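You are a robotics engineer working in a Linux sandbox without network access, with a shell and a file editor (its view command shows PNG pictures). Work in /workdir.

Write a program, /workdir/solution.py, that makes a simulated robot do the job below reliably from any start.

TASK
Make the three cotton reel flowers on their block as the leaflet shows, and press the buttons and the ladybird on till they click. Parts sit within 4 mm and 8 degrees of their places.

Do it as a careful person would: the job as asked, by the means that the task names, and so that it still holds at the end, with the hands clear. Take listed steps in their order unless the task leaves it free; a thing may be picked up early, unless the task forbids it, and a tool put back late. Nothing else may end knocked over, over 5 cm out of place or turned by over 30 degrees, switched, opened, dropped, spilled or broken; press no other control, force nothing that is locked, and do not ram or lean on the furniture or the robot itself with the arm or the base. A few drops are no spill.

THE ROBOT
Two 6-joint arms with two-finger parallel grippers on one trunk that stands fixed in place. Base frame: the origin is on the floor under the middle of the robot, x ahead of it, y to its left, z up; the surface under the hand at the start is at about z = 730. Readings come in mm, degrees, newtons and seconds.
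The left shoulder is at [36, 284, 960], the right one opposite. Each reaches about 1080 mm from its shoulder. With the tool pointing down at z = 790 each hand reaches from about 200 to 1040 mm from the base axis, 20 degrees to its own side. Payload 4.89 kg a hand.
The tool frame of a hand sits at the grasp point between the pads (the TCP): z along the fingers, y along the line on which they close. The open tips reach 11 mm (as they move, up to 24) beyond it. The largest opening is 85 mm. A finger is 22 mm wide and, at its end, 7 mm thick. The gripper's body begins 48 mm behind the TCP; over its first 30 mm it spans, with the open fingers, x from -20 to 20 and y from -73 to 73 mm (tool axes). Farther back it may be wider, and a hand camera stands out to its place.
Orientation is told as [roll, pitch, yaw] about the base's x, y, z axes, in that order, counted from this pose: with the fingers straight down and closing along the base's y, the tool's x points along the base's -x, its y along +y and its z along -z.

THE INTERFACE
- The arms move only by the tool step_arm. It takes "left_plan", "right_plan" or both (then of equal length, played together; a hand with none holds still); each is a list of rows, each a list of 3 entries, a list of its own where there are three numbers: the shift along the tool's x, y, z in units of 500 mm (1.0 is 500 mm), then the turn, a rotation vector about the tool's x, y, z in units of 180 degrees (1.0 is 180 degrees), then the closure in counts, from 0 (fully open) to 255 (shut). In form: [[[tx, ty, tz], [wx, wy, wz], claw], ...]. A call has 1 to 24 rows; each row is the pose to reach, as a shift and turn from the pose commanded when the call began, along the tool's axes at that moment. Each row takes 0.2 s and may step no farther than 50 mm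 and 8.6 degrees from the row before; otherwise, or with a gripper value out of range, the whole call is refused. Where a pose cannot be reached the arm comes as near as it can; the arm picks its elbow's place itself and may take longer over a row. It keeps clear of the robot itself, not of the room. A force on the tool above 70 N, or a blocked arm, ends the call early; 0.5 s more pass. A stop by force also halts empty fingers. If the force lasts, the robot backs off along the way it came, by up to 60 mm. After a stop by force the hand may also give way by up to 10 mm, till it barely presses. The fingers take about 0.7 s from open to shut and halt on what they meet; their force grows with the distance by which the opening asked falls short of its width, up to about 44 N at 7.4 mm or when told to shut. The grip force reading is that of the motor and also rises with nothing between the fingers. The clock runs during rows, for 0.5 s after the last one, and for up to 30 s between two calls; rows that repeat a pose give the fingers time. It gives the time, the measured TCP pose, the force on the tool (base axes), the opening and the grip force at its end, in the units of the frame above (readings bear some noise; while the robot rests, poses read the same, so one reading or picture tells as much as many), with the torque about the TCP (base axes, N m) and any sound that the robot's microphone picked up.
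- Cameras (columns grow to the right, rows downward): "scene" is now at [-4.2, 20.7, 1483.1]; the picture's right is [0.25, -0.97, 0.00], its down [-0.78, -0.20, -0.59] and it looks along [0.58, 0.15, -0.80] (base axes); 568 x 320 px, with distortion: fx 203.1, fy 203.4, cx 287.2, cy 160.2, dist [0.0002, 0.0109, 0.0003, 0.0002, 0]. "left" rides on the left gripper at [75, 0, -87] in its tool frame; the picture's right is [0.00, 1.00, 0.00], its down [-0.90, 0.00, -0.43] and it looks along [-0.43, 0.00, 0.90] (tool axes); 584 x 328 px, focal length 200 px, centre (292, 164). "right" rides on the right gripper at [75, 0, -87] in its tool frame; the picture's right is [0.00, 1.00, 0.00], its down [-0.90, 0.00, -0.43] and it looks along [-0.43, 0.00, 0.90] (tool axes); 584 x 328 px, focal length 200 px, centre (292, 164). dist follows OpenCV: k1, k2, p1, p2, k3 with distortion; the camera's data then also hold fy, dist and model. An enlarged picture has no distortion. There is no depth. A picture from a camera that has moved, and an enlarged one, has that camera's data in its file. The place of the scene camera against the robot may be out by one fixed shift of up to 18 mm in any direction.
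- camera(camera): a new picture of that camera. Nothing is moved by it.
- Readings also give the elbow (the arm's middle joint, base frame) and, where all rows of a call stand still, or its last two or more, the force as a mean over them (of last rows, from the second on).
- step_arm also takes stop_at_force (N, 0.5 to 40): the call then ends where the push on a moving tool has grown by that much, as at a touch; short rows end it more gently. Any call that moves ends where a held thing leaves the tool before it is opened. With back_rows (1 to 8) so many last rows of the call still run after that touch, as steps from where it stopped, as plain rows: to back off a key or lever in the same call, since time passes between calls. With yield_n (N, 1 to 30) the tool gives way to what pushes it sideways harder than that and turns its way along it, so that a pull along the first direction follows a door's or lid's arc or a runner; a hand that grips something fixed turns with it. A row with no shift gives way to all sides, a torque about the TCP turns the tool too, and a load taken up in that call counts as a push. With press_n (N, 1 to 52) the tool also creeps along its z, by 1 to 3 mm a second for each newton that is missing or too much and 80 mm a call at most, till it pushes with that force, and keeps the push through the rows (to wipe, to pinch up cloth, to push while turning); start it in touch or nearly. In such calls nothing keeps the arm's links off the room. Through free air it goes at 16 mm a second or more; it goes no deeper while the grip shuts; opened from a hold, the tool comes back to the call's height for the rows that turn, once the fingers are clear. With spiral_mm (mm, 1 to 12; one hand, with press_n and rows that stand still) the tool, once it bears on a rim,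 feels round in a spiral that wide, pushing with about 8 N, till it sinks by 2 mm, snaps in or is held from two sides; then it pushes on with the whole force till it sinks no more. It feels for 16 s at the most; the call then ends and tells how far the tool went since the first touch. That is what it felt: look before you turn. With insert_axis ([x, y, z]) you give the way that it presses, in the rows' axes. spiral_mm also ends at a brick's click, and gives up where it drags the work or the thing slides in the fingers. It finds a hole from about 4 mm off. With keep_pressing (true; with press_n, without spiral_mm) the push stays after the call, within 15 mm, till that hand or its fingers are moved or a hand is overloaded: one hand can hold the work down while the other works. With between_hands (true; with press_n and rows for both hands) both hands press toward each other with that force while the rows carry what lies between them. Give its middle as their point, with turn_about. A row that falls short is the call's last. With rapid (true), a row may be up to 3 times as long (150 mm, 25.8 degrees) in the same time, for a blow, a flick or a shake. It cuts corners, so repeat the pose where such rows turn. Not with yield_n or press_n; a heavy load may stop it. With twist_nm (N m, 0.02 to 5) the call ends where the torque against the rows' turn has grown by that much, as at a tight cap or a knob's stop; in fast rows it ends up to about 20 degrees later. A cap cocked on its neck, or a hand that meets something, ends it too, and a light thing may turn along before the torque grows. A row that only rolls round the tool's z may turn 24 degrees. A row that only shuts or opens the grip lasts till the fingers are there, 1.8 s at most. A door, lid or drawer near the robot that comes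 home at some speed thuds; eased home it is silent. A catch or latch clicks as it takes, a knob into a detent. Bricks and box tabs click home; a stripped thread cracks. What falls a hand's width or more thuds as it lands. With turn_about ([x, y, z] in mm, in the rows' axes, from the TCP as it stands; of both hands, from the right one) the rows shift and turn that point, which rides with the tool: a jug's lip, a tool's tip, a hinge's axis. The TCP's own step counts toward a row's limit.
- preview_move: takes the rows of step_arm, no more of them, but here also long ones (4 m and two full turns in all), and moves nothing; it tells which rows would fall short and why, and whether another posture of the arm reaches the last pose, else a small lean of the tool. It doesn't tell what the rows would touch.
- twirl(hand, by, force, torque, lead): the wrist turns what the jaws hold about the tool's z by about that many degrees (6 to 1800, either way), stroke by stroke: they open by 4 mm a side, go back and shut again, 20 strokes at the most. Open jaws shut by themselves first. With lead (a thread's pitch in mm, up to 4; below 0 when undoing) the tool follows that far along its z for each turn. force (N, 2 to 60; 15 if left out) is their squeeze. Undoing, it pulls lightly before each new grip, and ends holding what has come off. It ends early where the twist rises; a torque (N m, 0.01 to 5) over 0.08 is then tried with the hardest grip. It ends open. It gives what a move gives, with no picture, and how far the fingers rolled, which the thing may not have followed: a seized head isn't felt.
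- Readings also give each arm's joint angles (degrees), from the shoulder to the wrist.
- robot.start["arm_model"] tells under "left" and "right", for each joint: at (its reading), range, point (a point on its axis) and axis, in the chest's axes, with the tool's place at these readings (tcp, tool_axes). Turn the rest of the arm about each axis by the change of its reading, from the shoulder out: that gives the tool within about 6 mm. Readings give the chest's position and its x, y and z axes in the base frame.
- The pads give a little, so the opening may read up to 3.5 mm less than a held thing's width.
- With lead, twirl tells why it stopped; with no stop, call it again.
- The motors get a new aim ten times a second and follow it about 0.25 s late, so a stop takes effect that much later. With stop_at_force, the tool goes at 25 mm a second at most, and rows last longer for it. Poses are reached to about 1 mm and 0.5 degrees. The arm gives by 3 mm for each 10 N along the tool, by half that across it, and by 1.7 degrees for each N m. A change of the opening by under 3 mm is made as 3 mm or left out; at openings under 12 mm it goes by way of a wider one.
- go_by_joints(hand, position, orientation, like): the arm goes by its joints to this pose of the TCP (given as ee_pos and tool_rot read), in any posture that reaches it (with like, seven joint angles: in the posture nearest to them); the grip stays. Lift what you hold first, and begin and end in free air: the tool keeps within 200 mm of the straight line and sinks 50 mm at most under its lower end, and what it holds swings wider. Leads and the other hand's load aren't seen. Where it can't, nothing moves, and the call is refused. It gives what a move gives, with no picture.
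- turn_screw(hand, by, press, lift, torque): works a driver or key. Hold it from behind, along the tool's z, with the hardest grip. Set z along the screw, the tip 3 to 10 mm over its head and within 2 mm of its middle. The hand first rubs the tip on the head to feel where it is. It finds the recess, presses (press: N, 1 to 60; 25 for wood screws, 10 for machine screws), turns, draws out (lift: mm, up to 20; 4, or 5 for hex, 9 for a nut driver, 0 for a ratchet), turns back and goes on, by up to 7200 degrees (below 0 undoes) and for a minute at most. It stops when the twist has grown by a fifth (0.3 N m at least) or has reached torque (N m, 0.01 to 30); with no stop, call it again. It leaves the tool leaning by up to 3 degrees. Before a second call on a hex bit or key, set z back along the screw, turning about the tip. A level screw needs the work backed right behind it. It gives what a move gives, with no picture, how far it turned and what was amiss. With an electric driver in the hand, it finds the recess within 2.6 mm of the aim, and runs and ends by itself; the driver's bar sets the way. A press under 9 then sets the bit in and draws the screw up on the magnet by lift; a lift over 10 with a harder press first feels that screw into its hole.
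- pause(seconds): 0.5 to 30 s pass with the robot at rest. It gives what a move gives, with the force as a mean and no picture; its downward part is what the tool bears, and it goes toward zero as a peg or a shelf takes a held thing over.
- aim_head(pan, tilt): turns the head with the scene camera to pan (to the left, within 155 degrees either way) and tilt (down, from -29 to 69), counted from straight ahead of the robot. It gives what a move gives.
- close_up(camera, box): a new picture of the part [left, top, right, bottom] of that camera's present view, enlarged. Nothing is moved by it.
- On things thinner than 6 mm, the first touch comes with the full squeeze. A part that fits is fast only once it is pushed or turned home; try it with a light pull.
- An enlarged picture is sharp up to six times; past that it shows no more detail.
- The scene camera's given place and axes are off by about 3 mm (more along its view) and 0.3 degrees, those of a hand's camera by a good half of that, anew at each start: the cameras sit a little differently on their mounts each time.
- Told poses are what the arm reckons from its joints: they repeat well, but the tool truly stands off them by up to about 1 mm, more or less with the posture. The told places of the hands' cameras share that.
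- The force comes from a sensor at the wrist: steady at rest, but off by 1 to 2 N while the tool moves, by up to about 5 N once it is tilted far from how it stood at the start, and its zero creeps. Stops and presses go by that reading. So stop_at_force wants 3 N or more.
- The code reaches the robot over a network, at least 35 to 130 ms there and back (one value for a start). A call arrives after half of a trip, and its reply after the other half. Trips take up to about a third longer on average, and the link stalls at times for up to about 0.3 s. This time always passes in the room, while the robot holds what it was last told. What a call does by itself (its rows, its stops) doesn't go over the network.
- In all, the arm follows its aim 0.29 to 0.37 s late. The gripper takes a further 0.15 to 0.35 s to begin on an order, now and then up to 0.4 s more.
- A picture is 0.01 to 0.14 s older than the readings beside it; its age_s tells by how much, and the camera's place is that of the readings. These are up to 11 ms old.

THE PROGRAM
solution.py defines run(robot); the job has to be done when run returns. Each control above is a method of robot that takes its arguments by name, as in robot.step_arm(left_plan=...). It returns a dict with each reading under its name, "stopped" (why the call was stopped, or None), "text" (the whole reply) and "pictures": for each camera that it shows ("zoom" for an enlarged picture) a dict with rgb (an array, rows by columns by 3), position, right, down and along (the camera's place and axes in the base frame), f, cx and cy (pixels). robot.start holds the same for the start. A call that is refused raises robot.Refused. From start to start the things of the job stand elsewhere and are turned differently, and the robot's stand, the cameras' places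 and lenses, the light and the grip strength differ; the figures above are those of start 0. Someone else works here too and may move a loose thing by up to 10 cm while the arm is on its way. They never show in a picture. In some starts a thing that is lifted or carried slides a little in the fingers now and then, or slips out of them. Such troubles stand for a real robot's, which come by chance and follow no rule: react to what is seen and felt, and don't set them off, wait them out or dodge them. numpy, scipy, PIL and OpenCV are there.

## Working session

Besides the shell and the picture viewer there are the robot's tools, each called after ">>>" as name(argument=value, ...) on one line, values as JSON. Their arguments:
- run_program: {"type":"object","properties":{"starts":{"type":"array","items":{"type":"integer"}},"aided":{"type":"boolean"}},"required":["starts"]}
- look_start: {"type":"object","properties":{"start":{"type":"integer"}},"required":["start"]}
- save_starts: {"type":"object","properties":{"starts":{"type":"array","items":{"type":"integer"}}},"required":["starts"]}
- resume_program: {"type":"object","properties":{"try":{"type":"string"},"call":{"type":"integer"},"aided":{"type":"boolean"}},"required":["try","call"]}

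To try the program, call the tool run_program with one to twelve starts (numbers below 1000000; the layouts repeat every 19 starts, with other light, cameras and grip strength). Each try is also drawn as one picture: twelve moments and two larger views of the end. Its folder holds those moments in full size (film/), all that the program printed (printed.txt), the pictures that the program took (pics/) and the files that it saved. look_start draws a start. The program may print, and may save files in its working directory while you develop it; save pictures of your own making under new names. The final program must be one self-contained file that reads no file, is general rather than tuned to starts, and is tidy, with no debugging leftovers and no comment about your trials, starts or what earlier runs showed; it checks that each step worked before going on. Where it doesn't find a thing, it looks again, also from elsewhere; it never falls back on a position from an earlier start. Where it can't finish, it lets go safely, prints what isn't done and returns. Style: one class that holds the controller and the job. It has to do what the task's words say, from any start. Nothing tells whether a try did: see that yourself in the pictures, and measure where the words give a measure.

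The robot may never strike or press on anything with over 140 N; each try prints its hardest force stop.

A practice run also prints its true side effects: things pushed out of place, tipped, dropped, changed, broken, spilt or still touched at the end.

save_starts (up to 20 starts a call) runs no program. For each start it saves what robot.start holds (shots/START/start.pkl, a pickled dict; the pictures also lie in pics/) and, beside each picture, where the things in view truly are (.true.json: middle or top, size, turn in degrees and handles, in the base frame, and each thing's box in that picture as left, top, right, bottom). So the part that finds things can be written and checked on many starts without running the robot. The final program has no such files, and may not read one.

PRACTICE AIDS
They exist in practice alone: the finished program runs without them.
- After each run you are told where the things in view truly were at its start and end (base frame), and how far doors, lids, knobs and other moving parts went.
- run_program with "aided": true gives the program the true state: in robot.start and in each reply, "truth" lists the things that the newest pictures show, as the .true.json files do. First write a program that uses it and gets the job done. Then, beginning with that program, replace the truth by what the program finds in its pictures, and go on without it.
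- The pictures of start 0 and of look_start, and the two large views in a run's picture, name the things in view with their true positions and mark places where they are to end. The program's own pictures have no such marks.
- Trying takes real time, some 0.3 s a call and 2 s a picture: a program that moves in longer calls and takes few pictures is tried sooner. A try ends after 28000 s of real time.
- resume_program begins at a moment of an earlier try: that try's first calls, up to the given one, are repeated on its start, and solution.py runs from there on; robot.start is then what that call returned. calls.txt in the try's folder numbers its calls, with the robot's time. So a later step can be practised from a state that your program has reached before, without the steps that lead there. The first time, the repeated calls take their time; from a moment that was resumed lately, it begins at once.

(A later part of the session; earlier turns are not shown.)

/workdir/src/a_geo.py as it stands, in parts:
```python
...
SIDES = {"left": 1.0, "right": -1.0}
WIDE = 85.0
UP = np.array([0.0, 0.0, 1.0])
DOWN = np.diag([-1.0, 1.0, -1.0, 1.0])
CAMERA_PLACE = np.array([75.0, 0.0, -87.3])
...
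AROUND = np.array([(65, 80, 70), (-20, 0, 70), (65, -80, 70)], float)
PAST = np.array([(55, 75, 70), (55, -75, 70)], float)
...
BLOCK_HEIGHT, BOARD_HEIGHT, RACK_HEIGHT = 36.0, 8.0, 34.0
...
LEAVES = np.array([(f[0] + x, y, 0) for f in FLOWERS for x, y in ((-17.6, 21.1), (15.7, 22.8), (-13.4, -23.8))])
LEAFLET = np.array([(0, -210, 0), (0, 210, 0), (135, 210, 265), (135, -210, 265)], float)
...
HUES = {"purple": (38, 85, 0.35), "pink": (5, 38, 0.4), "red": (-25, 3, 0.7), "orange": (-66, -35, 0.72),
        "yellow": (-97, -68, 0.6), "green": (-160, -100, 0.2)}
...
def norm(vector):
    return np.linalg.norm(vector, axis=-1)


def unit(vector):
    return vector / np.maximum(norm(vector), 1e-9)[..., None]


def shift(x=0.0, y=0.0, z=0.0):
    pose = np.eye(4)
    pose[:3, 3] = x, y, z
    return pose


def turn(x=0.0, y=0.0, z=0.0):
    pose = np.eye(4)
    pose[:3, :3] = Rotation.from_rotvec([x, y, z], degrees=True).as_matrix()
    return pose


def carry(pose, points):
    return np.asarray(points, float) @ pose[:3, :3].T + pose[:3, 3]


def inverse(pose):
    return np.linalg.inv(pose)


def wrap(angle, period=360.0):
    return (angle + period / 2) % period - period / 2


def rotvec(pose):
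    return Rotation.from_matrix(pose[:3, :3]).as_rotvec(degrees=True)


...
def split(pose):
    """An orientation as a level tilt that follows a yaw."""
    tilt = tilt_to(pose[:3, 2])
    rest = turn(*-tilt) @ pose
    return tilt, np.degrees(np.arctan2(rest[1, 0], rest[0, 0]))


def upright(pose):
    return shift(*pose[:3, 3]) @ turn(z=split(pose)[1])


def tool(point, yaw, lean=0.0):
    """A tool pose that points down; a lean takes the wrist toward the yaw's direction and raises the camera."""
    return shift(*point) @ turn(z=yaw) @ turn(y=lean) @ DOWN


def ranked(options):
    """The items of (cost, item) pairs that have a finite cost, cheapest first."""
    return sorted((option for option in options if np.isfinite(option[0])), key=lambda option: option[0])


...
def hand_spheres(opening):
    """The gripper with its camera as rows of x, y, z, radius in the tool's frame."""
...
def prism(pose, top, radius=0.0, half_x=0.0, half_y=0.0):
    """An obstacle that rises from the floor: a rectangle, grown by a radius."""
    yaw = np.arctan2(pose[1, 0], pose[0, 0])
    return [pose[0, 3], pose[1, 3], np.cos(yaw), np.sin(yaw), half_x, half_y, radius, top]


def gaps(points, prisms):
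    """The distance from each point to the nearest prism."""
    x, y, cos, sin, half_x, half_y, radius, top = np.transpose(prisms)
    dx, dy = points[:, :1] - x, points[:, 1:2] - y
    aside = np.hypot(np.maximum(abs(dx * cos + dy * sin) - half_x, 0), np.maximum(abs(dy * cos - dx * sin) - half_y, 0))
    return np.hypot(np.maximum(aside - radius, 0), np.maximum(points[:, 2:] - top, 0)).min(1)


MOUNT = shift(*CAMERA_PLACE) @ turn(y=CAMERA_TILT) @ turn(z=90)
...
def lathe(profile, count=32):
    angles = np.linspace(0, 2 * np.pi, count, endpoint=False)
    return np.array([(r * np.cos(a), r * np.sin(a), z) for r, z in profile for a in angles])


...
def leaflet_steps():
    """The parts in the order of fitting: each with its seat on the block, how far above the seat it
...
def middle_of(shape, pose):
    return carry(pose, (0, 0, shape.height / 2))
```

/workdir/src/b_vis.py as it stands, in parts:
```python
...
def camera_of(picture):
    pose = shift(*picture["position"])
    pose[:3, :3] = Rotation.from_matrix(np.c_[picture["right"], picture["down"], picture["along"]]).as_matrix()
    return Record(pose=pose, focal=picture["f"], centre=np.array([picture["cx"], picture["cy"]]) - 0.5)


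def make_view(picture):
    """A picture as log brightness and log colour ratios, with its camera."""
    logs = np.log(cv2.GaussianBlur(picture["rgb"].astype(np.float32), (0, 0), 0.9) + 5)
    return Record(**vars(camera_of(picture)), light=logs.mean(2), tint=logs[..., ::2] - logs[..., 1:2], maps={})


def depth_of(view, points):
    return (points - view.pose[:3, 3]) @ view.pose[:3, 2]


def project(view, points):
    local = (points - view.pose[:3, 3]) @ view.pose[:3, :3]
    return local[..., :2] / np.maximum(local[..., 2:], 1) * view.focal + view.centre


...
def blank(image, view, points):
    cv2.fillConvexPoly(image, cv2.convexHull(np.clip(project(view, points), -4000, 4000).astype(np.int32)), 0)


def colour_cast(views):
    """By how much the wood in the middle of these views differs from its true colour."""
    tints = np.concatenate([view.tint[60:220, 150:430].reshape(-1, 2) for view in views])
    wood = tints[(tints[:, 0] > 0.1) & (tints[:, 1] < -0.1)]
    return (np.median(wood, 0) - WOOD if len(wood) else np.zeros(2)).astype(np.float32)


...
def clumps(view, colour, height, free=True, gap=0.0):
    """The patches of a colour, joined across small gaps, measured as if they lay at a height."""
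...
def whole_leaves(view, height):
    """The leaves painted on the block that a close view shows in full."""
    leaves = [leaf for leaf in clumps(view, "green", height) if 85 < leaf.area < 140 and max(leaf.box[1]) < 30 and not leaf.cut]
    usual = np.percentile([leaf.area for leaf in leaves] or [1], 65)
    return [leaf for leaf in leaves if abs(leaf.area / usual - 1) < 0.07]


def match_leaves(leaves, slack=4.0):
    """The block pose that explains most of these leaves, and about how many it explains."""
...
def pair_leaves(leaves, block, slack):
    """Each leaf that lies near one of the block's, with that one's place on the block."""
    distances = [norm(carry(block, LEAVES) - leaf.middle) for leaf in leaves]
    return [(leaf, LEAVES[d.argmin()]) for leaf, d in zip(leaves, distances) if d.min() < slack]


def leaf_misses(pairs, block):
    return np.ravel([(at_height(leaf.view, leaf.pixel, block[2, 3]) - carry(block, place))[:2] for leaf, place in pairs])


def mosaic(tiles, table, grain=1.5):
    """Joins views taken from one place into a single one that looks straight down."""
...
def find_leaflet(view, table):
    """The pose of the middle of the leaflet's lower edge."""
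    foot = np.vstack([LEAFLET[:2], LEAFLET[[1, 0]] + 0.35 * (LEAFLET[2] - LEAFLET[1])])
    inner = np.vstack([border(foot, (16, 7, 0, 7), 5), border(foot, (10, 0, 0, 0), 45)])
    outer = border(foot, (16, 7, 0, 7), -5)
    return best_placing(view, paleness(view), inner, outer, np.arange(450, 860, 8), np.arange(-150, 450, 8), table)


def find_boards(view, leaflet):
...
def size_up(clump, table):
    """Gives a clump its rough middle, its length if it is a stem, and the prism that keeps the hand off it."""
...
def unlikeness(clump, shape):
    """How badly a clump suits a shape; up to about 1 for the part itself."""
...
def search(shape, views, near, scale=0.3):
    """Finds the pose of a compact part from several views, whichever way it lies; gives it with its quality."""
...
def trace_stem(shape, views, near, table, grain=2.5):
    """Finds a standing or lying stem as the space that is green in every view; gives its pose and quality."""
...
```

```bash
cd /workdir && cat > src/c_job.py <<'E'

# ---------------------------------------------------------------- the controller and the job

class FlowerMaker:
    """Works with one hand at a time while the other is parked. A step that goes wrong raises RuntimeError."""

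    def __init__(self, robot):
        self.robot = robot
        self.state = robot.start
        self.shoulder = np.add(robot.start["arm_model"]["left"]["point"][0], robot.start["chest position"])
        self.cameras = {name: camera_of(picture) for name, picture in robot.start["pictures"].items()}
        self.mounts = {hand: np.eye(4) for hand in SIDES}
        self.scene_shift = np.zeros(3)
        self.casts = {}
        self.hand, self.opening = "left", WIDE
        self.held, self.clicked = None, False
        self.table = 730.0
        self.block = self.leaflet = None
        self.boards, self.rack, self.things = [], [], []
        self.parts = leaflet_steps()

    # ------------------------------------------------------------ reach and room

    def tcp(self):
        pose = shift(*self.state[self.hand + "_ee_pos"])
        pose[:3, :3] = Rotation.from_euler("xyz", self.state[self.hand + "_tool_rot"], degrees=True).as_matrix()
        return pose @ DOWN

    def arm(self, hand, pose):
        """The arm's posture at a tool pose: wrist roll, stretch and points on its links; None if it has none."""
        mirror = np.array([1.0, SIDES[hand], 1.0])
        x, _, z, point = pose[:3].T * mirror
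        wrist = point - 242 * z
        offset = wrist - self.shoulder
        if norm(offset[:2]) < 200:
            return None
        heading = np.arctan2(offset[1], offset[0]) + np.arcsin(134 / norm(offset[:2]))
        ahead = np.array([np.cos(heading), np.sin(heading), 0])
        across = np.array([-ahead[1], ahead[0], 0])
        link = unit(np.cross(z, across))
        knuckle = wrist - 100 * link
        out, up = (knuckle - self.shoulder) @ ahead, knuckle[2] - self.shoulder[2]
        stretch = np.hypot(out, up)
        if not 150 < stretch < 808 or abs(z @ across) > 0.9:
            return None
        rise = np.arctan2(up, out) + np.arccos((425 ** 2 + stretch ** 2 - 392 ** 2) / (850 * stretch))
        elbow = self.shoulder + 425 * (np.cos(rise) * ahead + np.sin(rise) * UP)
        links = np.vstack([np.linspace(elbow, knuckle + 134 * across, 5),
                           [knuckle + 67 * across, knuckle - 20 * link, wrist + 20 * link, wrist - 20 * z]])
        roll = np.degrees(np.arctan2(np.cross(link, x) @ z, -link @ x)) * SIDES[hand]
        return Record(roll=roll, stretch=stretch, links=links * mirror)

    def obstacles(self, floor=0.0):
        """All that the arm keeps clear of, as prisms; a floor fills the room up to that height over the table."""
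        table, leaflet = self.table, self.leaflet
        prisms = [prism(leaflet, table + floor, 5000),
                  prism(leaflet @ shift(x=345), 3000, 0, 100, 2000), prism(leaflet @ shift(y=800), 3000, 0, 2000, 100)]
        prisms += [prism(leaflet @ shift(x=96 + 5.6 * k), table + 22.1 * (k + 1), 0, 96 - 5.6 * k, 210) for k in range(12)]
        prisms += [prism(board, table + BOARD_HEIGHT, 0, 140, 100) for board in self.boards]
        prisms += self.rack + [thing.prism for thing in self.things]
        if self.block is not None:
            prisms.append(prism(self.block, self.block[2, 3], 0, 125, 44))
            for part in self.parts:
                if part.placed:
                    seat = self.block @ part.seat
                    prisms.append(prism(seat, seat[2, 3] + part.shape.height, part.shape.radius))
        return np.array(prisms)

    def clearance(self, hand, pose, opening, obstacles, load=None):
        """The least gap between the obstacles and the arm at a tool pose; -inf if it can't get there."""
        arm = self.arm(hand, pose)
        if arm is None or abs(arm.roll) > 171:
            return -np.inf
        spheres = hand_spheres(opening) if load is None else np.vstack([hand_spheres(opening), load])
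        points = np.vstack([carry(pose, spheres[:, :3]), arm.links])
        return (gaps(points, obstacles) - np.r_[spheres[:, 3], np.full(len(arm.links), 65)]).min()

    def load(self):
        """The held part as spheres in the tool's frame."""
        if self.held is None:
            return None
        shape = self.held.part.shape
        count = int(shape.height / shape.radius / 2) + 1
        centres = carry(inverse(self.held.grip), np.outer((np.arange(count) + 0.5) * shape.height / count, UP))
        return np.c_[centres, np.full(count, np.hypot(shape.radius, shape.height / count / 2))]

    def awkwardness(self, hand, pose):
        arm = self.arm(hand, pose)
        if arm is None:
            return np.inf
        return (arm.roll / 120) ** 4 + max(220 - arm.stretch, arm.stretch - 760, 0) / 20

    def strain(self, hand, pose, opening, obstacles, rise):
        """The cost of working at a pose that is reached from so high above; inf where there is no room."""
        if pose[2, 2] > -0.28:
            return np.inf
        room = self.clearance(hand, shift(z=9) @ pose, opening, obstacles)
        if room <= 0 or self.clearance(hand, shift(z=rise) @ pose, opening, obstacles) <= 0:
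            return np.inf
        touch = self.clearance(hand, pose, opening, obstacles)
        if touch < -5:
            return np.inf
        return (4 + 4 * -touch) * (touch < 0.2) + 0.5 * max(10 - room, 0) + self.awkwardness(hand, pose)

    # ------------------------------------------------------------ moving

    def line(self, start, end, stride=45.0):
        """Poses from one to another in steps that a row may take, turning the way the wrist is free to."""
        (tilt, yaw), (last_tilt, last_yaw) = split(start @ DOWN), split(end @ DOWN)
        spin, tip = wrap(last_yaw - yaw), last_tilt - tilt
        first, last = self.arm(self.hand, start), self.arm(self.hand, end)
        if first and last:
            spin += 360 * round((last.roll - first.roll - spin) / 360)
        angle = np.hypot(spin, norm(tip)) + 0.5 * min(abs(spin), norm(tip))
        count = int(max(norm(end[:3, 3] - start[:3, 3]) / stride, angle / 8)) + 1
        return [shift(*(start + t * (end - start))[:3, 3]) @ turn(*tilt + t * tip) @ turn(z=yaw + t * spin) @ DOWN
                for t in np.arange(1, count + 1) / count]

    def rows(self, base, poses):
        claw = round(255 * (1 - self.opening / WIDE))
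        steps = [inverse(base) @ pose for pose in poses]
        return {self.hand + "_plan": [[list(step[:3, 3] / 500), list(rotvec(step) / 180), claw] for step in steps]}

    def follow(self, poses, **options):
        """Runs through poses; False if something stopped the arm."""
        base = self.tcp()
        for first in range(0, len(poses), 20):
            chunk = poses[first:first + 20]
            self.state = self.robot.step_arm(**self.rows(base, chunk), **options)
            self.clicked |= any(word in self.state["text"].partition("heard:")[2].split("\n")[0] for word in ("snap", "click"))
            if self.held and self.state[self.hand + "_opening"] < self.held.width / 2:
                self.held = None
                raise RuntimeError("it slipped out of the fingers")
            if self.state["stopped"]:
                return False
            base = chunk[-1]
        return True

    def move(self, goal, stride=45.0, **options):
        return self.follow(self.line(self.tcp(), goal, stride) + [goal], **options)

    def feel(self, goal, stride=4.0, force=5.0):
        """Moves slowly and stops at a touch; gives how far it stayed from the goal."""
        self.move(goal, stride, stop_at_force=force)
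        return norm(goal[:3, 3] - self.tcp()[:3, 3])

    def line_up(self, goal):
        """Creeps onto a pose that is near."""
        self.move(goal, 5.0)
        for _ in range(4):
            error = goal[:3, 3] - self.tcp()[:3, 3]
            if norm(error[:2]) < 0.3:
                break
            self.follow([shift(*0.7 * error) @ self.tcp()] * 2)

    def set_opening(self, opening):
        self.opening = opening
        self.follow([self.tcp()] * 2)

    def crossing(self, start, goal, obstacles):
        """The corners of the lowest clear way up, across and down."""
        opening, load = self.held.width if self.held else self.opening, self.load()
        for height in np.arange(min(start[2, 3], goal[2, 3]), 1250, 20):
            way = [shift(z=max(height - pose[2, 3], 0)) @ pose for pose in (start, goal)]
            if all(self.clearance(self.hand, pose, opening, obstacles, load) > 12 for pose in way[:1] + self.line(*way, 20)):
                return way + [goal]
        return None

    def route(self, goal):
        """The poses of a clear way to a goal that the robot says it can take, or None."""
        start, obstacles = self.tcp(), self.obstacles(floor=55)
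        detour = tool((470, 200 * SIDES[self.hand], 1090), 0)
        for stops in ([start, goal], [start, detour, goal]):
            legs = [self.crossing(a, b, obstacles) for a, b in zip(stops, stops[1:])]
            if all(legs):
                corners = [start] + sum(legs, [])
                poses = [pose for a, b in zip(corners, corners[1:]) if not np.allclose(a, b) for pose in self.line(a, b) + [b]]
                if self.allowed(poses + [goal]):
                    return poses + [goal]
        return None

    def allowed(self, poses):
        try:
            reply = self.robot.preview_move(**self.rows(self.tcp(), poses[::-max(len(poses) // 24 + 1, 2)][::-1]))
        except self.robot.Refused:
            return False
        return "fall short" not in reply["text"]

    def travel(self, goal):
        """Goes to a pose round all obstacles; False if there is no way."""
        poses = self.route(goal)
        if poses is None:
            return False
        if not self.follow(poses) or norm(self.tcp()[:3, 3] - goal[:3, 3]) > 5:
            raise RuntimeError("the arm was held up on its way")
        return True

    def park(self):
        """Takes the working hand up and back, out of the other's way and of the head camera's view."""
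        goal = tool((300, 290 * SIDES[self.hand], 1400), 0)
        if norm(self.tcp()[:3, 3] - goal[:3, 3]) < 10 or self.leaflet is not None and self.travel(goal):
            return
        self.move(shift(z=max(1050 - self.tcp()[2, 3], 0)) @ self.tcp())
        self.move(tool((470, 250 * SIDES[self.hand], 1150), 0))
        self.move(goal)

    def use(self, hand):
        if hand != self.hand:
            self.park()
            self.hand, self.opening = hand, WIDE

    # ------------------------------------------------------------ looking

    def view(self, point=None, half=None, camera=None):
        """A view from the working hand: the whole one, or one enlarged to so many mm round a point."""
        camera = camera or self.hand
        lens = self.cameras[camera]
        if camera in SIDES:
            lens.pose = self.tcp() @ MOUNT @ self.mounts[camera]
        if point is None:
            view = make_view(self.robot.camera(camera=camera)["pictures"][camera])
        else:
            size = self.robot.start["pictures"][camera]["rgb"].shape[1::-1]
            reach = np.array([1.78, 1]) * half * lens.focal / max(depth_of(lens, point), 50)
            centre = np.clip(project(lens, point), 0, size)
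            box = np.clip([centre - reach, centre + reach], 0, size).ravel().tolist()
            view = make_view(self.robot.close_up(camera=camera, box=box)["pictures"]["zoom"])
        if camera in SIDES:
            view.pose[:3, 3] = self.tcp()[:3, 3] - view.pose[:3, :3] @ inverse(MOUNT)[:3, 3]
            view.pose = view.pose @ self.mounts[camera]
        else:
            view.pose[:3, 3] += self.scene_shift
        view.tint -= self.casts.get(camera, 0)
        return view

    def balance(self, camera, views):
        cast = colour_cast(views)
        self.casts[camera] = self.casts.get(camera, 0) + cast
        for view in views:
            view.tint -= cast

    def viewpoints(self, point, spots, liking):
        """Sets of clear tool poses that have a point at these spots, or as much farther off as is needed."""
        obstacles, load = self.obstacles(), self.load()
        screens = obstacles[(norm(obstacles[:, :2] - point[:2]) > 20) | (obstacles[:, 7] < point[2])]
        opening = self.held.width if self.held else WIDE
        leans = [(0, upright(self.tcp() @ DOWN) @ DOWN @ turn(y=lean)) for lean in (0, 25, -20)]
        options = []
        for number, (_, first) in enumerate(leans if liking is None else [(0, liking)] + leans[:1]):
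            for spin, scale in itertools.product(range(-150, 181, 30), (1, 1.25, 1.55, 1.9, 2.3, 2.8)):
                aim = shift(*point) @ turn(z=spin) @ shift(*-first[:3, 3]) @ first
                poses = [aim @ shift(*-CAMERA_PLACE - (spot - CAMERA_PLACE) * scale) for spot in spots]
                if all(self.clearance(self.hand, pose, opening, obstacles, load) > 14 for pose in poses):
                    sights = [np.linspace(point, carry(pose, CAMERA_PLACE), 25)[4:] for pose in poses]
                    hidden = sum(gaps(sight, screens).min() < 6 for sight in sights)
                    cost = 3 * scale + abs(spin) / 100 + 2 * bool(number) + 2 * hidden
                    options.append((cost + max(self.awkwardness(self.hand, pose) for pose in poses), poses))
        return [poses for _, poses in ranked(options)]

    def visit(self, point, spots, liking=None):
        """Takes the hand to places from which its camera sees a point, and yields at each."""
        seen = 0
        for poses in self.viewpoints(point, spots, liking)[:8]:
            for pose in sorted(poses, key=lambda p: norm(p[:3, 3] - self.tcp()[:3, 3])):
                if not self.travel(pose):
                    break
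                seen += 1
                yield
            if seen >= len(spots):
                return

    def look(self, point, half, spots=AROUND):
        """Views of a point from several places, with whichever empty hand can get there."""
        for hand in sorted(SIDES, key=lambda name: (130 - point[1]) * SIDES[name] - 120 * (name == self.hand)):
            self.use(hand)
            self.opening = WIDE
            views = [self.view(point, half) for _ in self.visit(point, spots)]
            if len(views) >= 2:
                return views
        raise RuntimeError("no hand can look at it")

    def take_stock(self, view):
        """Notes the loose things that a view shows; gives the mask of where they may be."""
        free = np.zeros(view.light.shape, np.uint8)
        top = carry(self.leaflet, [(x, y, 10) for x in (-350, 240) for y in (-520, 650)])
        outside = np.ones_like(free)
        blank(outside, view, top)
        free[outside == 0] = 1
        blank(free, view, carry(self.leaflet, LEAFLET * (1, 1.02, 1) - (4, 0, 0)))
        for part in self.parts:
            if part.placed:
                radius = part.shape.radius + 9
                blank(free, view, carry(self.block @ part.seat, lathe([(radius, -4), (radius, part.shape.height + 4)])))
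        found = [clump for colour in HUES for clump in clumps(view, colour, self.table + 14, free, 4.0)]
        self.things = [size_up(clump, self.table) for clump in found
                       if clump.vivid > 0.19 and clump.area > 120 and (clump.colour != "green" or max(clump.box[1]) > 50)]
        return free

    def survey(self):
        """Looks over the table with the head camera; gives the leaves of the block that it shows."""
        self.park()
        tiles = [self.view(np.array([540, y, self.table]), 240, "scene") for y in (560, 280, 0, -260)]
        if "scene" not in self.casts:
            self.balance("scene", tiles)
        view = mosaic(tiles, self.table)
        self.leaflet = find_leaflet(view, self.table)
        self.boards = find_boards(view, self.leaflet)
        free = self.take_stock(view)
        feet = [thing.foot for thing in self.things if thing.foot is not None]
        if len(feet) >= 3:
            self.rack = [prism(shift(*foot - self.leaflet[:3, 3]) @ self.leaflet, self.table + RACK_HEIGHT, 4, 15, 32) for foot in feet]
        leaves = [leaf for leaf in clumps(view, "green", self.table + BLOCK_HEIGHT, free) if 45 < leaf.area < 220 and max(leaf.box[1]) < 35]
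        block, count = match_leaves(leaves)
        if count > 5.5 and (self.block is None or norm(carry(block, LEAVES) - carry(self.block, LEAVES)).max() > 25):
            self.block = block
        return leaves

    def find_block(self, views):
        """Measures the block by its leaves, wherever it has gone; False if they don't show."""
        leaves = [whole_leaves(view, self.table + BLOCK_HEIGHT) for view in views]
        block, every = self.block, sum(leaves, [])
        if block is None or len(pair_leaves(every, block, 5)) < 0.7 * len(every):
            block, count = max(map(match_leaves, leaves), key=lambda match: match[1], default=(None, 0))
            if count < 5.5:
                return False
        pairs = pair_leaves(every, block, 5)
        if len(pairs) < 3:
            return False
        fit = least_squares(lambda by: np.r_[leaf_misses(pairs, block @ shift(*by[:2]) @ turn(z=by[2])), 0.05 * by],
                            np.zeros(3), loss="soft_l1", f_scale=0.3).x
        self.block = block @ shift(*fit[:2]) @ turn(z=fit[2])
        return True

    def calibrate(self):
        """Finds how the working hand's camera sits on its mount from views of the block; False if they disagree."""
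        centre, side, views = self.block[:3, 3], SIDES[self.hand], []
        for yaw, lean in ((0, -25), (0, 0), (-60 * side, 25), (-100 * side, 0), (100 * side, 0), (120 * side, 25)):
            for pose in (tool(centre, yaw * share, lean) @ shift(z=-far) for far in (110, 170) for share in (1, 0.6)):
                if self.clearance(self.hand, pose, WIDE, self.obstacles()) > 14 and self.travel(pose):
                    views.append(self.view(centre, 120))
                    break
        if len(views) < 3:
            return False
        self.balance(self.hand, views)
        leaves = [whole_leaves(view, centre[2]) for view in views]
        block, count = max(map(match_leaves, leaves), key=lambda match: match[1])
        pairs = pair_leaves(sum(leaves, []), block, 12) if count > 5 else []
        if len(pairs) < 15:
            return False
        told = [view.pose for view in views]

        def misfit(x):
            for view, pose in zip(views, told):
                view.pose = pose @ shift(*x[:3]) @ turn(*x[3:6])
            return np.r_[leaf_misses(pairs, block @ shift(*x[6:9]) @ turn(z=x[9])), 0.1 * x[:3], x[3:6], 0.3 * x[8]]

        x = least_squares(misfit, np.zeros(10), loss="soft_l1", f_scale=0.3).x
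        if np.percentile(abs(misfit(x)), 85) > 0.6:
            return False
        self.mounts[self.hand] = self.mounts[self.hand] @ shift(*x[:3]) @ turn(*x[3:6])
        self.block = block @ shift(*x[6:9]) @ turn(z=x[9])
        self.table = self.block[2, 3] - BLOCK_HEIGHT
        return True

    def align_scene(self, leaves):
        """Finds the shift of the head camera that lays its view of the leaves on the measured block."""
        block, count = match_leaves(leaves)
        if count < 5.5:
            return
        pairs, view = pair_leaves(leaves, block, 5), leaves[0].view
        told = view.pose

        def misfit(by):
            view.pose = shift(*by) @ told
            return np.r_[leaf_misses(pairs, self.block), 0.05 * by]

        by = least_squares(misfit, np.zeros(3), loss="soft_l1").x
        if norm(self.scene_shift + by) < 30:
            self.scene_shift += by

    def sweep(self):
        """Yields wide views of the whole table from the hand cameras."""
        for y, x in itertools.product((0, -260, -420, 260, 480), (-200, -20)):
            point = carry(self.leaflet, (x, y, 0))
            self.use("left" if point[1] > 130 else "right")
            self.opening = WIDE
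            for _ in self.visit(point + 130 * UP, AROUND[:1] * (0.3, 0, 1)):
                yield self.view()

    def prepare(self):
        """Finds the block and tunes all three cameras on it."""
        self.use("right")
        for attempt in range(3):
            self.survey()
            if self.block is None and not any(self.find_block([view]) for view in self.sweep()):
                continue
            if self.calibrate() and (self.use("left" if self.hand == "right" else "right") or self.calibrate()):
                self.align_scene(self.survey())
                self.survey()
                return
        raise RuntimeError("the block was not found")

    # ------------------------------------------------------------ finding a part

    def sightings(self, shape):
        """Yields the things that may be a part: from memory, from a new survey, then from the hand cameras."""
        def likeliest(count):
            return [thing for _, thing in ranked((unlikeness(thing, shape), thing) for thing in self.things)[:count]]

        yield from (thing for thing in likeliest(1) if unlikeness(thing, shape) < 1.5)
        self.survey()
        yield from likeliest(3)
        for view in self.sweep():
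            known = self.things
            self.take_stock(view)
            fresh, self.things = likeliest(2), known
            yield from fresh

    def examine(self, shape, near):
        """The pose of a loose part of this shape near a point, or None."""
        for _ in range(2):
            if shape.kind == "stem":
                views = self.look(near, 100)
                pose, quality = trace_stem(shape, views, near, self.table)
            else:
                views = self.look(near, shape.radius + 26)
                pose, quality = search(shape, views, near)
            if pose is None:
                return None
            offset, near = middle_of(shape, pose) - near, middle_of(shape, pose)
            if not -5 < near[2] - self.table < 130 or norm(offset) > 130:
                return None
            if norm(offset) < (35 if shape.kind == "stem" else 20):
                break
        if quality < 0.25:
            return None
        if shape.kind != "stem" and norm(split(pose)[0]) < (9 if shape.radius < 15 else 4):
            level = shift(*near) @ turn(z=split(pose)[1]) @ shift(z=-shape.height / 2)
            pose = refine(shape, level, views, 1.2, (20, 20, 20, 0.01, 0.01, 60))[0]
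        return pose

    def locate(self, part):
        for thing in self.sightings(part.shape):
            pose = self.examine(part.shape, thing.middle)
            if pose is not None:
                middle = middle_of(part.shape, pose)
                self.things = [other for other in self.things
                               if other.colour != thing.colour or norm((other.middle - middle)[:2]) > 28 and other is not thing]
                return pose
        raise RuntimeError("it was not found")

    # ------------------------------------------------------------ choosing a grip

    def pickings(self, hand, shape, pose, holds):
        """The ways to grip a part where it lies, best first: each with its cost, the part's pose and the grip."""
        obstacles, options = self.obstacles(), []
        heading = np.degrees(np.arctan2(pose[2, 1], pose[2, 0]))
        senses = [pose, pose @ shift(z=shape.height) @ turn(z=heading) @ turn(y=180) @ turn(z=180 - heading)]
        for sense in senses[:2 if shape.kind == "reel" else 1]:
            for spin, choice in itertools.product(heading + np.arange(0, 360, 15), holds):
                grip = turn(z=spin) @ choice.pose
                slant = abs((sense @ grip)[2, 1])
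                on_head = shape.kind == "ladybird" and abs(grip[1, 1]) > 0.64
                if slant < 0.6 and sense[2, 2] > -0.5 + -1 * (shape.kind != "reel"):
                    cost = self.strain(hand, sense @ grip, choice.width + 14, obstacles, shape.standoff)
                    options.append((cost + choice.cost + 5 * slant + 20 * on_head, Record(pose=sense, grip=grip, width=choice.width)))
        return ranked(options)

    def placings(self, hand, part, grip, width):
        """The poses on its seat that a part can be given with this grip, best first."""
        obstacles, seat = self.obstacles(), self.block @ part.seat
        poses = [seat @ turn(z=spin) for spin in np.arange(0, 359, part.shape.period or 15)]
        return ranked((self.strain(hand, pose @ grip, width + 12, obstacles, part.entry + 30), pose) for pose in poses)

    def direct_ways(self, hand, part, pose):
        """The grips with which a hand can take a part from a pose straight to its seat, best first."""
        options = []
        for cost, way in self.pickings(hand, part.shape, pose, part.shape.holds)[:40]:
            options += [(cost + more, way) for more, _ in self.placings(hand, part, way.grip, way.width)[:1]]
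            if len(options) >= 8:
                break
        return ranked(options)

    def free_spots(self):
        """Flat places on the table and the boards, those with room round them and near the block first."""
        spots = [carry(self.leaflet, (x, y, 0)) for x in range(-280, -50, 30) for y in range(-130, 131, 26)]
        spots += [carry(board, (x, y, BOARD_HEIGHT)) for board in self.boards for x in range(-100, 101, 25) for y in (-55, 0, 55)]
        room = gaps(np.array(spots) + 0.5 * UP, self.obstacles()[1:][self.obstacles()[1:, 7] > self.table + BOARD_HEIGHT + 1])
        return [spot for _, spot in ranked((norm(spot - self.block[:3, 3]) - 4 * min(r, 90), spot)
                                           for spot, r in zip(spots, room) if r > 45)]

    def staging_ways(self, hand, part, pose):
        """Yields grips and poses at which a hand can set a part down so that it comes to lie better."""
        shape, obstacles = part.shape, self.obstacles()
        spots = [spot for spot in self.free_spots()[:24:2] if any(self.direct_ways(h, part, shift(*spot)) for h in SIDES)][:4]
        ways = self.pickings(hand, shape, pose, shape.holds + shape.turning)
        for tilt in range(0, min(int(norm(split(pose)[0])), 90) + 1, 10):
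            for _, way in ways[:30]:
                axis = way.grip[:3, 1] * tilt
                rest = max((turn(*axis), turn(*-axis)), key=lambda t: -(t @ way.grip)[2, 2])
                rest = shift(z=-min(carry(rest, piece.points)[:, 2].min() for piece in shape.solids)) @ rest
                goals = [shift(*spot) @ turn(z=yaw) @ rest for spot in spots for yaw in range(0, 360, 45)]
                for cost, goal in ranked((self.strain(hand, g @ way.grip, way.width + 12, obstacles, 40), g) for g in goals)[:1]:
                    if cost < 6:
                        yield Record(**vars(way), goal=goal)

    # ------------------------------------------------------------ handling

    def pick(self, part, way):
        """Grips a part and lifts it; False if the hand can't get there."""
        shape, pose = part.shape, way.pose
        back = shift(*shape.standoff * (pose[:3, 2] if pose[2, 2] > 0.7 else UP))
        self.opening = min(way.width + 14, WIDE)
        if self.route(pose @ way.grip) is None or not self.travel(back @ pose @ way.grip):
            return False
        view = self.view(middle_of(shape, pose), max(shape.radius, shape.height / 2) + 12)
        seen, share = refine(shape, pose, [view], 2.0, (0.3, 0.3, 0.2, 0.1, 0.1, 1))
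        if share < 0.25:
            raise RuntimeError("it has been moved")
        if self.feel(seen @ way.grip) > 4:
            raise RuntimeError("the fingers met something on their way down")
        self.set_opening(0)
        if abs(self.state[self.hand + "_opening"] - way.width + 0.5) > 4:
            raise RuntimeError("the fingers did not close on it")
        self.held = Record(part=part, grip=inverse(seen) @ self.tcp(), width=way.width, origin=self.tcp())
        if self.feel(back @ self.tcp(), 5.0, 15.0) > 5:
            raise RuntimeError("it is stuck")
        return True

    def let_go(self, rise):
        width, self.held = self.held.width, None
        self.set_opening(min(width + 12, WIDE))
        self.feel(shift(z=rise) @ self.tcp(), 5.0, 10.0)

    def set_down(self, pose):
        """Lowers the hand to a pose till the part touches down, and lets go."""
        rise = self.held.part.shape.standoff
        if self.travel(shift(z=rise) @ pose):
            self.feel(shift(z=-4) @ pose, 3.0)
            self.let_go(rise)

    def check_grip(self):
        """Measures how the part lies in the fingers."""
        shape, tcp = self.held.part.shape, self.tcp()
        pose = tcp @ inverse(self.held.grip)
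        across, pinch = self.held.grip[:3, 1], carry(self.held.grip, (0, 0, 15))[2]
        pivot = pose @ turn(z=np.degrees(np.arctan2(-across[0], across[1]))) @ shift(z=np.clip(pinch, 0, shape.height))
        view = self.view(middle_of(shape, pose), max(shape.radius, shape.height / 4) + 14)
        seen, share = refine(shape, pose, [view], 3.0, (0.5, 1, 0.3, 0.5, 1, 10 if shape.period else 0.01), pivot)
        self.held.grip = inverse(seen) @ tcp

    def inspect(self, part, views):
        """The pose of a part on its seat, as these views show it, and how well it suits them."""
        seat, shape = self.block @ part.seat, part.shape
        spins = (0, -shape.period / 3, shape.period / 3) if shape.kind == "flower" else (0,)
        spread = (4, 4, 2, 2, 2, 20 if shape.period else 0.01)
        return max((refine(shape, seat @ turn(z=spin), views, 6.0, spread) for spin in spins), key=lambda fit: fit[1])

    def find_mouth(self, part):
        """Measures where the held part starts to engage: the top of its pin or peg, or the rim of its hole."""
        for _ in range(3):
            options = self.placings(self.hand, part, self.held.grip, self.held.width)
            if not options:
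                raise RuntimeError("this grip leaves no room at its seat")
            mouth = carry(self.block @ part.seat, part.entry * UP)
            wide, near = [], []
            for _ in self.visit(mouth, PAST, options[0][1] @ self.held.grip):
                wide.append(self.view(self.block[:3, 3], 135))
                near += [self.view(mouth - 25 * UP, 50)] if part.guide else []
            found = self.find_block(wide)
            seat = self.block @ part.seat
            if norm(carry(seat, part.entry * UP) - mouth) > 8:
                continue
            if part.guide:
                guide, share = self.inspect(part.guide, near)
                if share > 0.3:
                    return carry(guide, carry(inverse(part.guide.seat) @ part.seat, part.entry * UP))
            elif found:
                return carry(seat, part.entry * UP)
            self.survey()
        raise RuntimeError("its seat was not found")

    def lower(self, part, seat, mouth):
        """Threads the held part on at the mouth and takes it down to its seat; False if it missed."""
        grip, aside = self.held.grip, shift(*(mouth - seat[:3, 3])[:2])
        engaged = min(0.6 * part.entry, 12)
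        self.line_up(aside @ shift(z=part.entry + 3) @ seat @ grip)
        if self.feel(aside @ shift(z=part.entry - engaged) @ seat @ grip, 1.5, 4.0) > engaged - 2.2:
            self.move(aside @ shift(z=part.entry + 5) @ seat @ grip, 3.0)
            return False
        self.feel(shift(z=max(part.entry - engaged - 20, 0.4 * (part.entry - engaged))) @ seat @ grip, 3.0)
        for force in (5, 10, 16):
            if self.feel(shift(z=-2) @ seat @ grip, 4.0, force) < 4.5 or part.clicks:
                break
        return True

    def insert(self, part):
        ring = [1.3 * np.array([np.cos(a), np.sin(a), 0]) for a in np.radians([0, 180, 60, 240, 120, 300])]
        for offsets in ([0 * UP], [0 * UP] + ring[:2], [0 * UP] + ring):
            mouth = self.find_mouth(part)
            for _, seat in self.placings(self.hand, part, self.held.grip, self.held.width)[:6]:
                above = shift(*mouth - seat[:3, 3] + 18 * UP) @ seat @ self.held.grip
                if self.route(seat @ self.held.grip) and self.travel(above):
                    break
            else:
                raise RuntimeError("there is no way to its seat")
            self.check_grip()
            facing_tool = upright(self.tcp() @ DOWN)[:3, :3]
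            if any(self.lower(part, seat, mouth + facing_tool @ offset) for offset in offsets):
                return
        raise RuntimeError("it did not go on")

    def press_home(self):
        for force in (10, 18, 28, 38, 48):
            if not self.clicked:
                self.follow([self.tcp()] * 6, press_n=force)

    def fit(self, part):
        """One try at taking a part from where it lies to its seat, by way of a better place if need be."""
        pose = self.locate(part)
        hands = sorted(SIDES, key=lambda hand: hand != self.hand)
        direct = ranked((cost + 2 * (hand != self.hand), (hand, way)) for hand in hands for cost, way in self.direct_ways(hand, part, pose)[:4])
        for _, (hand, way) in direct:
            self.use(hand)
            if self.pick(part, way):
                self.clicked = False
                self.insert(part)
                if part.clicks:
                    self.press_home()
                self.let_go(part.entry + 25)
                part.placed = True
                return
        for hand in hands:
            for way in itertools.islice(self.staging_ways(hand, part, pose), 4):
                self.use(hand)
                if self.pick(part, way):
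                    self.set_down(way.goal @ self.held.grip)
                    self.survey()
                    return
        raise RuntimeError("no hand can take it")

    def recover(self):
        """Puts back what the hand holds, gets clear and looks at the table anew."""
        if self.held:
            self.set_down(self.held.origin)
        else:
            self.set_opening(min(self.state[self.hand + "_opening"] + 12, WIDE))
        self.survey()

    def build(self):
        self.prepare()
        for part in self.parts:
            for _ in range(6):
                try:
                    self.fit(part)
                except RuntimeError as trouble:
                    print(f"{part.name}: {trouble}")
                    self.recover()
                if part.placed:
                    break
            else:
                break
        self.park()
        print("not done:", [part.name for part in self.parts if not part.placed])


def run(robot):
    FlowerMaker(robot).build()
E
cat > src/hook.py <<'E'


# ======== dev hook
import pickle, time, traceback, functools, sys
np.set_printoptions(suppress=True, precision=1, linewidth=250)
LOG = open('log.txt', 'w'); META = []; DEPTH = [0]; TRUTH = {}; NCALL = [0]; STACK=[]
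def log(*a): print('  ' * DEPTH[0] + ' '.join(map(str, a)), file=LOG, flush=True)
def fmt(x):
    if isinstance(x, np.ndarray) and x.shape == (4, 4):
        q = x @ DOWN if x[2, 2] < -0.2 else x
        t, y = split(q); return '<%s %s t%.1f y%.1f>' % ('T' if q is not x else 'P', x[:3, 3], norm(t), y)
    if isinstance(x, Record):
        return getattr(x, 'name', None) or getattr(x, 'kind', None) or ('view' if hasattr(x, 'light') else fmt(x.pose @ x.grip) if hasattr(x, 'grip') else 'rec')
    if isinstance(x, tuple): return '(' + ' '.join(map(fmt, x)) + ')'
    if isinstance(x, list): return '[%d]' % len(x)
    if isinstance(x, (float, np.floating)): return '%.2f' % x
    return str(x)
class Spy:
    def __init__(s, r): s.r = r; s.start = r.start; s.Refused = r.Refused
    def __getattr__(s, n):
        f = getattr(s.r, n)
        def g(**k):
            NCALL[0] += 1
            try: o = f(**k)
            except s.r.Refused as e: log('REFUSED', n, e); raise
            if n == 'preview_move' and 'fall short' in o['text']: log('PREVIEW', o['text'][:200])
            if n == 'step_arm':
                h = list(k)[0][:-5]; extra = [l for l in o['text'].split('\n') if l.startswith('heard') or 'reach' in l]
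                if o['stopped'] or extra or 'press_n' in k: log('#%d' % NCALL[0], {a: b for a, b in k.items() if 'plan' not in a}, o[h + '_ee_pos'], 'F', o[h + '_contact_force'], 'op', o[h + '_opening'], (o['stopped'] or '')[:60], extra)
            if n in ('camera', 'close_up'):
                s.last = (list(o['pictures'].values())[0], o.get('truth', []))
                for t in o.get('truth', []):
                    key = t['name']; c = np.array(t['centre'], float)
                    if 'button' in key: continue
                    if key in TRUTH and norm(TRUTH[key] - c) > 6 and (not M[0].held or key.split()[-1] not in M[0].held.part.name): log('!! MOVED', key, TRUTH[key], c, t['tilt'])
                    TRUTH[key] = c
            return o
        return g
M = [None]
def traced(owner, name, quiet=False):
    f = getattr(owner, name) if owner else globals()[name]
    def g(*a, **k):
        b = a[1:] if owner else a
        if not quiet: log('>', name, *map(fmt, b), '#%d' % NCALL[0], M[0].hand); DEPTH[0] += 1
        STACK.append(name)
        try: o = f(*a, **k)
        finally:
            STACK.pop()
            if not quiet: DEPTH[0] -= 1
        if quiet: log('-', name, *map(fmt, b[:3]), '=', fmt(o))
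        elif o is not None: log('  =', fmt(o))
        return o
    if owner: setattr(owner, name, g)
    else: globals()[name] = g
def near_truth(shape, p):
    T = [t for t in M[0].robot.last[1] if shape.kind in t['name'] and (shape.colour in t['name'] or shape.kind == 'ladybird')]
    if not T: return None
    return min(T, key=lambda t: norm(np.array(t['centre']) - p))
def versus(shape, pose):
    if pose is None: return ''
    m = carry(pose, (0, -1.4 * (shape.kind == 'ladybird'), shape.height / 2)); t = near_truth(shape, m)
    if not t: return ''
    return 'err %s tilt %.1f/%d yaw %.1f' % (m - t['centre'], norm(split(pose)[0]), t['tilt'], wrap(split(pose)[1] - t['yaw'], shape.period) if shape.period else 0)
_view = FlowerMaker.view
def view(self, point=None, half=None, camera=None):
    v = _view(self, point, half, camera); pic, truth = self.robot.last
    v.n = len(META)
    META.append(dict(n=v.n, call=NCALL[0], stack=list(STACK), cam=camera or self.hand, png=cv2.imencode('.png', pic['rgb'])[1], pic={k: x for k, x in pic.items() if k != 'rgb'}, pose=v.pose.copy(), cast=self.casts.get(camera or self.hand, 0), truth=truth, tcp=self.tcp(), point=point,
                     held=self.held and (self.held.part.name, self.held.grip.copy()), block=self.block, opening=self.state[self.hand + '_opening']))
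    return v
FlowerMaker.view = view
_refine = refine
def refine(shape, pose, views, *a, **k):
    o = _refine(shape, pose, views, *a, **k)
    if STACK[-1] not in ('search',):
        d = inverse(pose) @ o[0]
        log('~ refine', shape.kind, [v.n for v in views], 'by', middle_of(shape, o[0]) - middle_of(shape, pose), rotvec(d), 'share %.2f' % o[1], versus(shape, o[0]))
    return o
for n in 'prepare survey calibrate fit locate examine pick insert find_mouth lower press_home let_go set_down recover check_grip inspect verify trim review tamp'.split():
    if hasattr(FlowerMaker, n): traced(FlowerMaker, n)
for n in 'find_block feel align_scene'.split(): traced(FlowerMaker, n, True)
for n in 'search trace_stem'.split(): traced(None, n, True)
_travel = FlowerMaker.travel
def travel(self, goal):
    o = _travel(self, goal)
    if not o: log('NO ROUTE', fmt(goal))
    return o
FlowerMaker.travel = travel
_survey = FlowerMaker.survey
def survey(self):
    o = _survey(self)
    log('  block', fmt(self.block), 'leaflet', fmt(self.leaflet), 'shift', self.scene_shift, 'table %.1f' % self.table)
    log('  things', ' '.join('%s%s%d' % (t.colour[:2], t.middle.round().astype(int)[:2], t.length if t.colour == 'green' else t.area) for t in self.things))
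    return o
FlowerMaker.survey = survey
def run(robot):
    M[0] = FlowerMaker(Spy(robot)); t0 = time.time()
    try: M[0].build()
    except Exception: log(traceback.format_exc()); print(traceback.format_exc()[-400:])
    finally:
        pickle.dump(META, open('meta.pkl', 'wb')); log('END calls', NCALL[0], 'pics', len(META), 'clock', M[0].state['clock'], 'real %.0f' % (time.time() - t0))
E
cat > build.sh <<'E'
#!/bin/bash
cd /workdir; cat src/a_geo.py src/b_vis.py src/c_job.py > main.py
if [ "$1" = final ]; then cp main.py solution.py; else cat main.py src/hook.py > solution.py; fi
python3 -m py_compile solution.py && wc -l solution.py
E
chmod +x build.sh; ./build.sh; python3 -m pyflakes main.py 2>/dev/null
```

```text
1396 solution.py
```

```bash
cd /workdir && cat > t_plan.py <<'E'
import re,pickle,time,sys
exec(open('/workdir/main.py').read())
np.set_printoptions(suppress=True,precision=1,linewidth=200)
L={}; s=None
for l in open('/workdir/all_truth.txt'):
    if l.startswith('==='): s=int(l.split()[-1]); L[s]=[]; continue
    m=re.match(r'\s+(.*?) \[(.*?)\] \[(.*?)\] (\S+) (\d+) \[(.*?)\]',l)
    if m: L[s].append(dict(name=m[1],c=np.array(eval(m[2])),yaw=float(m[4]),tilt=int(m[5]),top=eval(m[6])[1]))
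start=pickle.load(open('shots/0/start.pkl','rb'))
rng=np.random.default_rng(int(sys.argv[1]) if len(sys.argv)>1 else 0)
for s,T in L.items():
    M=FlowerMaker(Record(start=start)); t0=time.time()
    g=lambda n:[t for t in T if n in t['name']]
    c=g('long')[0]['c']+[45,-338,0]; M.leaflet=shift(c[0],c[1],730); M.boards=[M.leaflet@shift(-140,k*280) for k in(1,-1)]
    b=g('block')[0]; M.block=shift(*b['c'][:2],766)@turn(z=b['yaw'])
    M.rack=[prism(shift(*t['c']),764,4,15,32) for t in g('stem') if 'board' not in t['name']]
    items=[t for t in T if not any(k in t['name'] for k in('board','block','leaflet'))]
    for t in items:
        n=t['name']; t['thing']=Record(prism=prism(shift(*t['c']),*( (t['top']+8,10) if 'stem' in n else (782,24) if 'reel' in n else (758,31) if 'tin' in n else (758,17))))
    shirt=Record(prism=prism(M.leaflet@shift(74,505),800,4,100,100)); out=[]
    for p in M.parts:
        k=p.shape.kind; cand=[t for t in items if k in t['name'] and (k in('ladybird','button') or p.name.split()[0] in t['name'])]
        if not cand: out.append('?'); p.placed=True; continue
        t=cand[0]; M.things=[x['thing'] for x in items]+[shirt]
        h=min(SIDES,key=lambda n:(130-t['c'][1])*SIDES[n]); M.hand=h; nv=len(M.viewpoints(t['c'],AROUND,None))
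        items=[x for x in items if x is not t]; M.things=[x['thing'] for x in items]+[shirt]
        # tilt away from the nearest board edge
        bd=min(M.boards,key=lambda B:norm(B[:3,3]-t['c'])); q=carry(inverse(bd),t['c']); a=(0 if q[0]>0 else 180) if abs(abs(q[0])-140)<abs(abs(q[1])-100) else (90 if q[1]>0 else -90)
        if t['tilt']>60: a=rng.uniform(0,360)
        P=shift(*t['c'])@turn(z=a)@turn(y=t['tilt'])@turn(z=t['yaw']-a)@shift(z=-p.shape.height/2)
        r={hh:M.direct_ways(hh,p,P) for hh in SIDES}; best=min([(v[0][0],hh,v[0][1]) for hh,v in r.items() if v],key=lambda x:x[0],default=None)
        txt='%s%.0f'%(best[1][0],best[0]) if best else 'NONE:'+p.name+str([len(list(itertools.islice(M.staging_ways(hh,p,P),2))) for hh in SIDES])
        if best:
            M.hand=best[1]; w=best[2]; M.held=Record(part=p,grip=w.grip,width=w.width)
            pl=M.placings(M.hand,p,w.grip,w.width)[0][1]
            if not M.viewpoints(carry(M.block@p.seat,p.entry*UP),PAST,pl@w.grip): txt+='NOPAST'
            M.held=None
        out.append(txt+('' if nv else 'NOLOOK')); p.placed=True
    print(s,' '.join(out),'%.0fs'%(time.time()-t0),flush=True)
E
python3 t_plan.py
```

```text
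0 l0 l0 l0 l0 l1 l0 l0 l0 l0 r0 r0 l3 r0 8s
1 r11 l0 l0 l0 l9 l3 l0 r1 r1 r0 r0 r0 r0 8s
2 r1 l0 l0 l0 l1 l0 l0 r1 l0 r0 l0 l0 r0 8s
3 l16 l0 l0 l0 l8 l2 l0 r1 l0 r0 r0 r0 l0 8s
4 r15 l0 l0 l0 l0 l1 l0 NONE:pink flower[0, 0] l0 l0 l0 NONE:button on the purple flower[2, 2] l3 15s
5 l20 l0 l0 l0 r1 r1 r1 l0 l0 l0 r0 r0 r0 8s
6 r0 l0 l0 l0 l0 l2 l0 r0 r0 r0 r0 r0 l2 8s
7 l0 l0 l0 l0 l0 l0 l1 r1 r1 l0 r0 r0 r3 8s
8 l0 l0 l0 l0 l1 l0 l0 r0 l0 r0 r0 r0 l14 8s
9 l0 l0 l0 l0 l0 l0 l0 r0 r0 r0 l3 r0 r0 8s
10 r1 l0 l0 l0 l0 l0 l0 r0 r0 l0 r0 r0 r0 8s
11 l19 l0 l0 l0 l0 r5 l0 l0 r0 l0 NONE:button on the pink flower[2, 2] l0 l3 13s
12 l0 l0 l0 l0 l1 l0 ? r0 l0 r0 r0 r0 l3 7s
13 r3 l0 l0 l0 l0 l0 l0 r0 r0 r0 r0 r0 NONE:button on the orange flower[2, 2] 13s
14 r1 l0 l0 l0 l0 l0 l0 r0 r0 r1 NONE:button on the pink flower[2, 2] l1 l2 13s
15 l0 l0 l0 l0 l1 l0 l0 l0 r1 l1 r0 l0 r0 8s
16 l10 l0 l0 l0 l2 l4 l3 NONE:pink flower[0, 2] l1 r0 l0 l0 l0 8s
17 l14 l0 l0 l0 l0 l3 l0 l1 r0 r0 l5 l0 r3 8s
18 l0 r0 l0 l0 l0 l0 l0 l0 r1 l0 l0 r3 r0 8s
```

>>> run_program(starts=[0], aided=true)

```text
start 0: the program ran to its end; ended at 1244 s after 1002 calls; force stops 0; side effects: none; picture: runs/013_start0/film.png
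truly, at the start (base frame, mm): flower block middle [452.0, 192.0, 751.0], turned 37.0 degrees; short green stem middle [585.0, 422.0, 801.0], turned 90.0 degrees; pink cotton reel middle [385.0, 597.0, 754.0], turned 36.0 degrees; pink tin flower middle [688.0, -98.0, 736.0], turned -139.0 degrees; long green stem middle [585.0, 538.0, 828.0], turned 90.0 degrees; purple cotton reel middle [362.0, 501.0, 758.0], turned -24.0 degrees; purple tin flower middle [432.0, -168.0, 744.0], turned -97.0 degrees; medium green stem middle [585.0, 480.0, 814.0], turned 90.0 degrees; orange cotton reel middle [521.0, 444.0, 758.0], turned 92.0 degrees; orange tin flower middle [551.0, -23.0, 744.0], turned -15.0 degrees; yellow button middle [373.0, 15.0, 743.0], turned -180.0 degrees; yellow button middle [689.0, -195.0, 735.0], turned 102.0 degrees; yellow button middle [584.0, -195.0, 735.0], turned 44.0 degrees; wooden ladybird middle [474.0, 15.0, 745.0], turned 38.0 degrees; petal board middle [490.0, -80.0, 734.0], turned -90.0 degrees; flower leaflet middle [726.0, 200.0, 863.0], turned -90.0 degrees
truly, at the end (base frame, mm): flower block middle [452.0, 192.0, 751.0], turned 37.0 degrees; short green stem middle [280.0, 266.0, 744.0], turned -54.0 degrees; pink cotton reel middle [308.0, 286.0, 745.0], turned 125.0 degrees; pink tin flower middle [689.0, -94.0, 736.0], turned -146.0 degrees; long green stem middle [452.0, 191.0, 826.0], turned 17.0 degrees; purple cotton reel middle [452.0, 191.0, 786.0], turned -118.0 degrees; purple tin flower middle [432.0, -168.0, 744.0], turned -97.0 degrees; medium green stem middle [518.0, 241.0, 812.0], turned 49.0 degrees; orange cotton reel middle [518.0, 241.0, 786.0], turned 127.0 degrees; orange tin flower middle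 [551.0, -23.0, 744.0], turned -15.0 degrees; yellow button middle [373.0, 15.0, 743.0], turned -180.0 degrees; yellow button middle [689.0, -195.0, 735.0], turned 102.0 degrees; yellow button middle [584.0, -195.0, 735.0], turned 44.0 degrees; wooden ladybird middle [500.0, 196.0, 774.0], turned 36.0 degrees
pink reel: it was not found
pink flower: its seat was not found
pink flower: its seat was not found
pink flower: its seat was not found
pink flower: its seat was not found
pink flower: its seat was not found
pink flower: its seat was not found
not done: ['pink flower', 'purple flower', 'orange flower', 'button on the pink flower', 'button on the purple flower', 'button on the orange flower']
```

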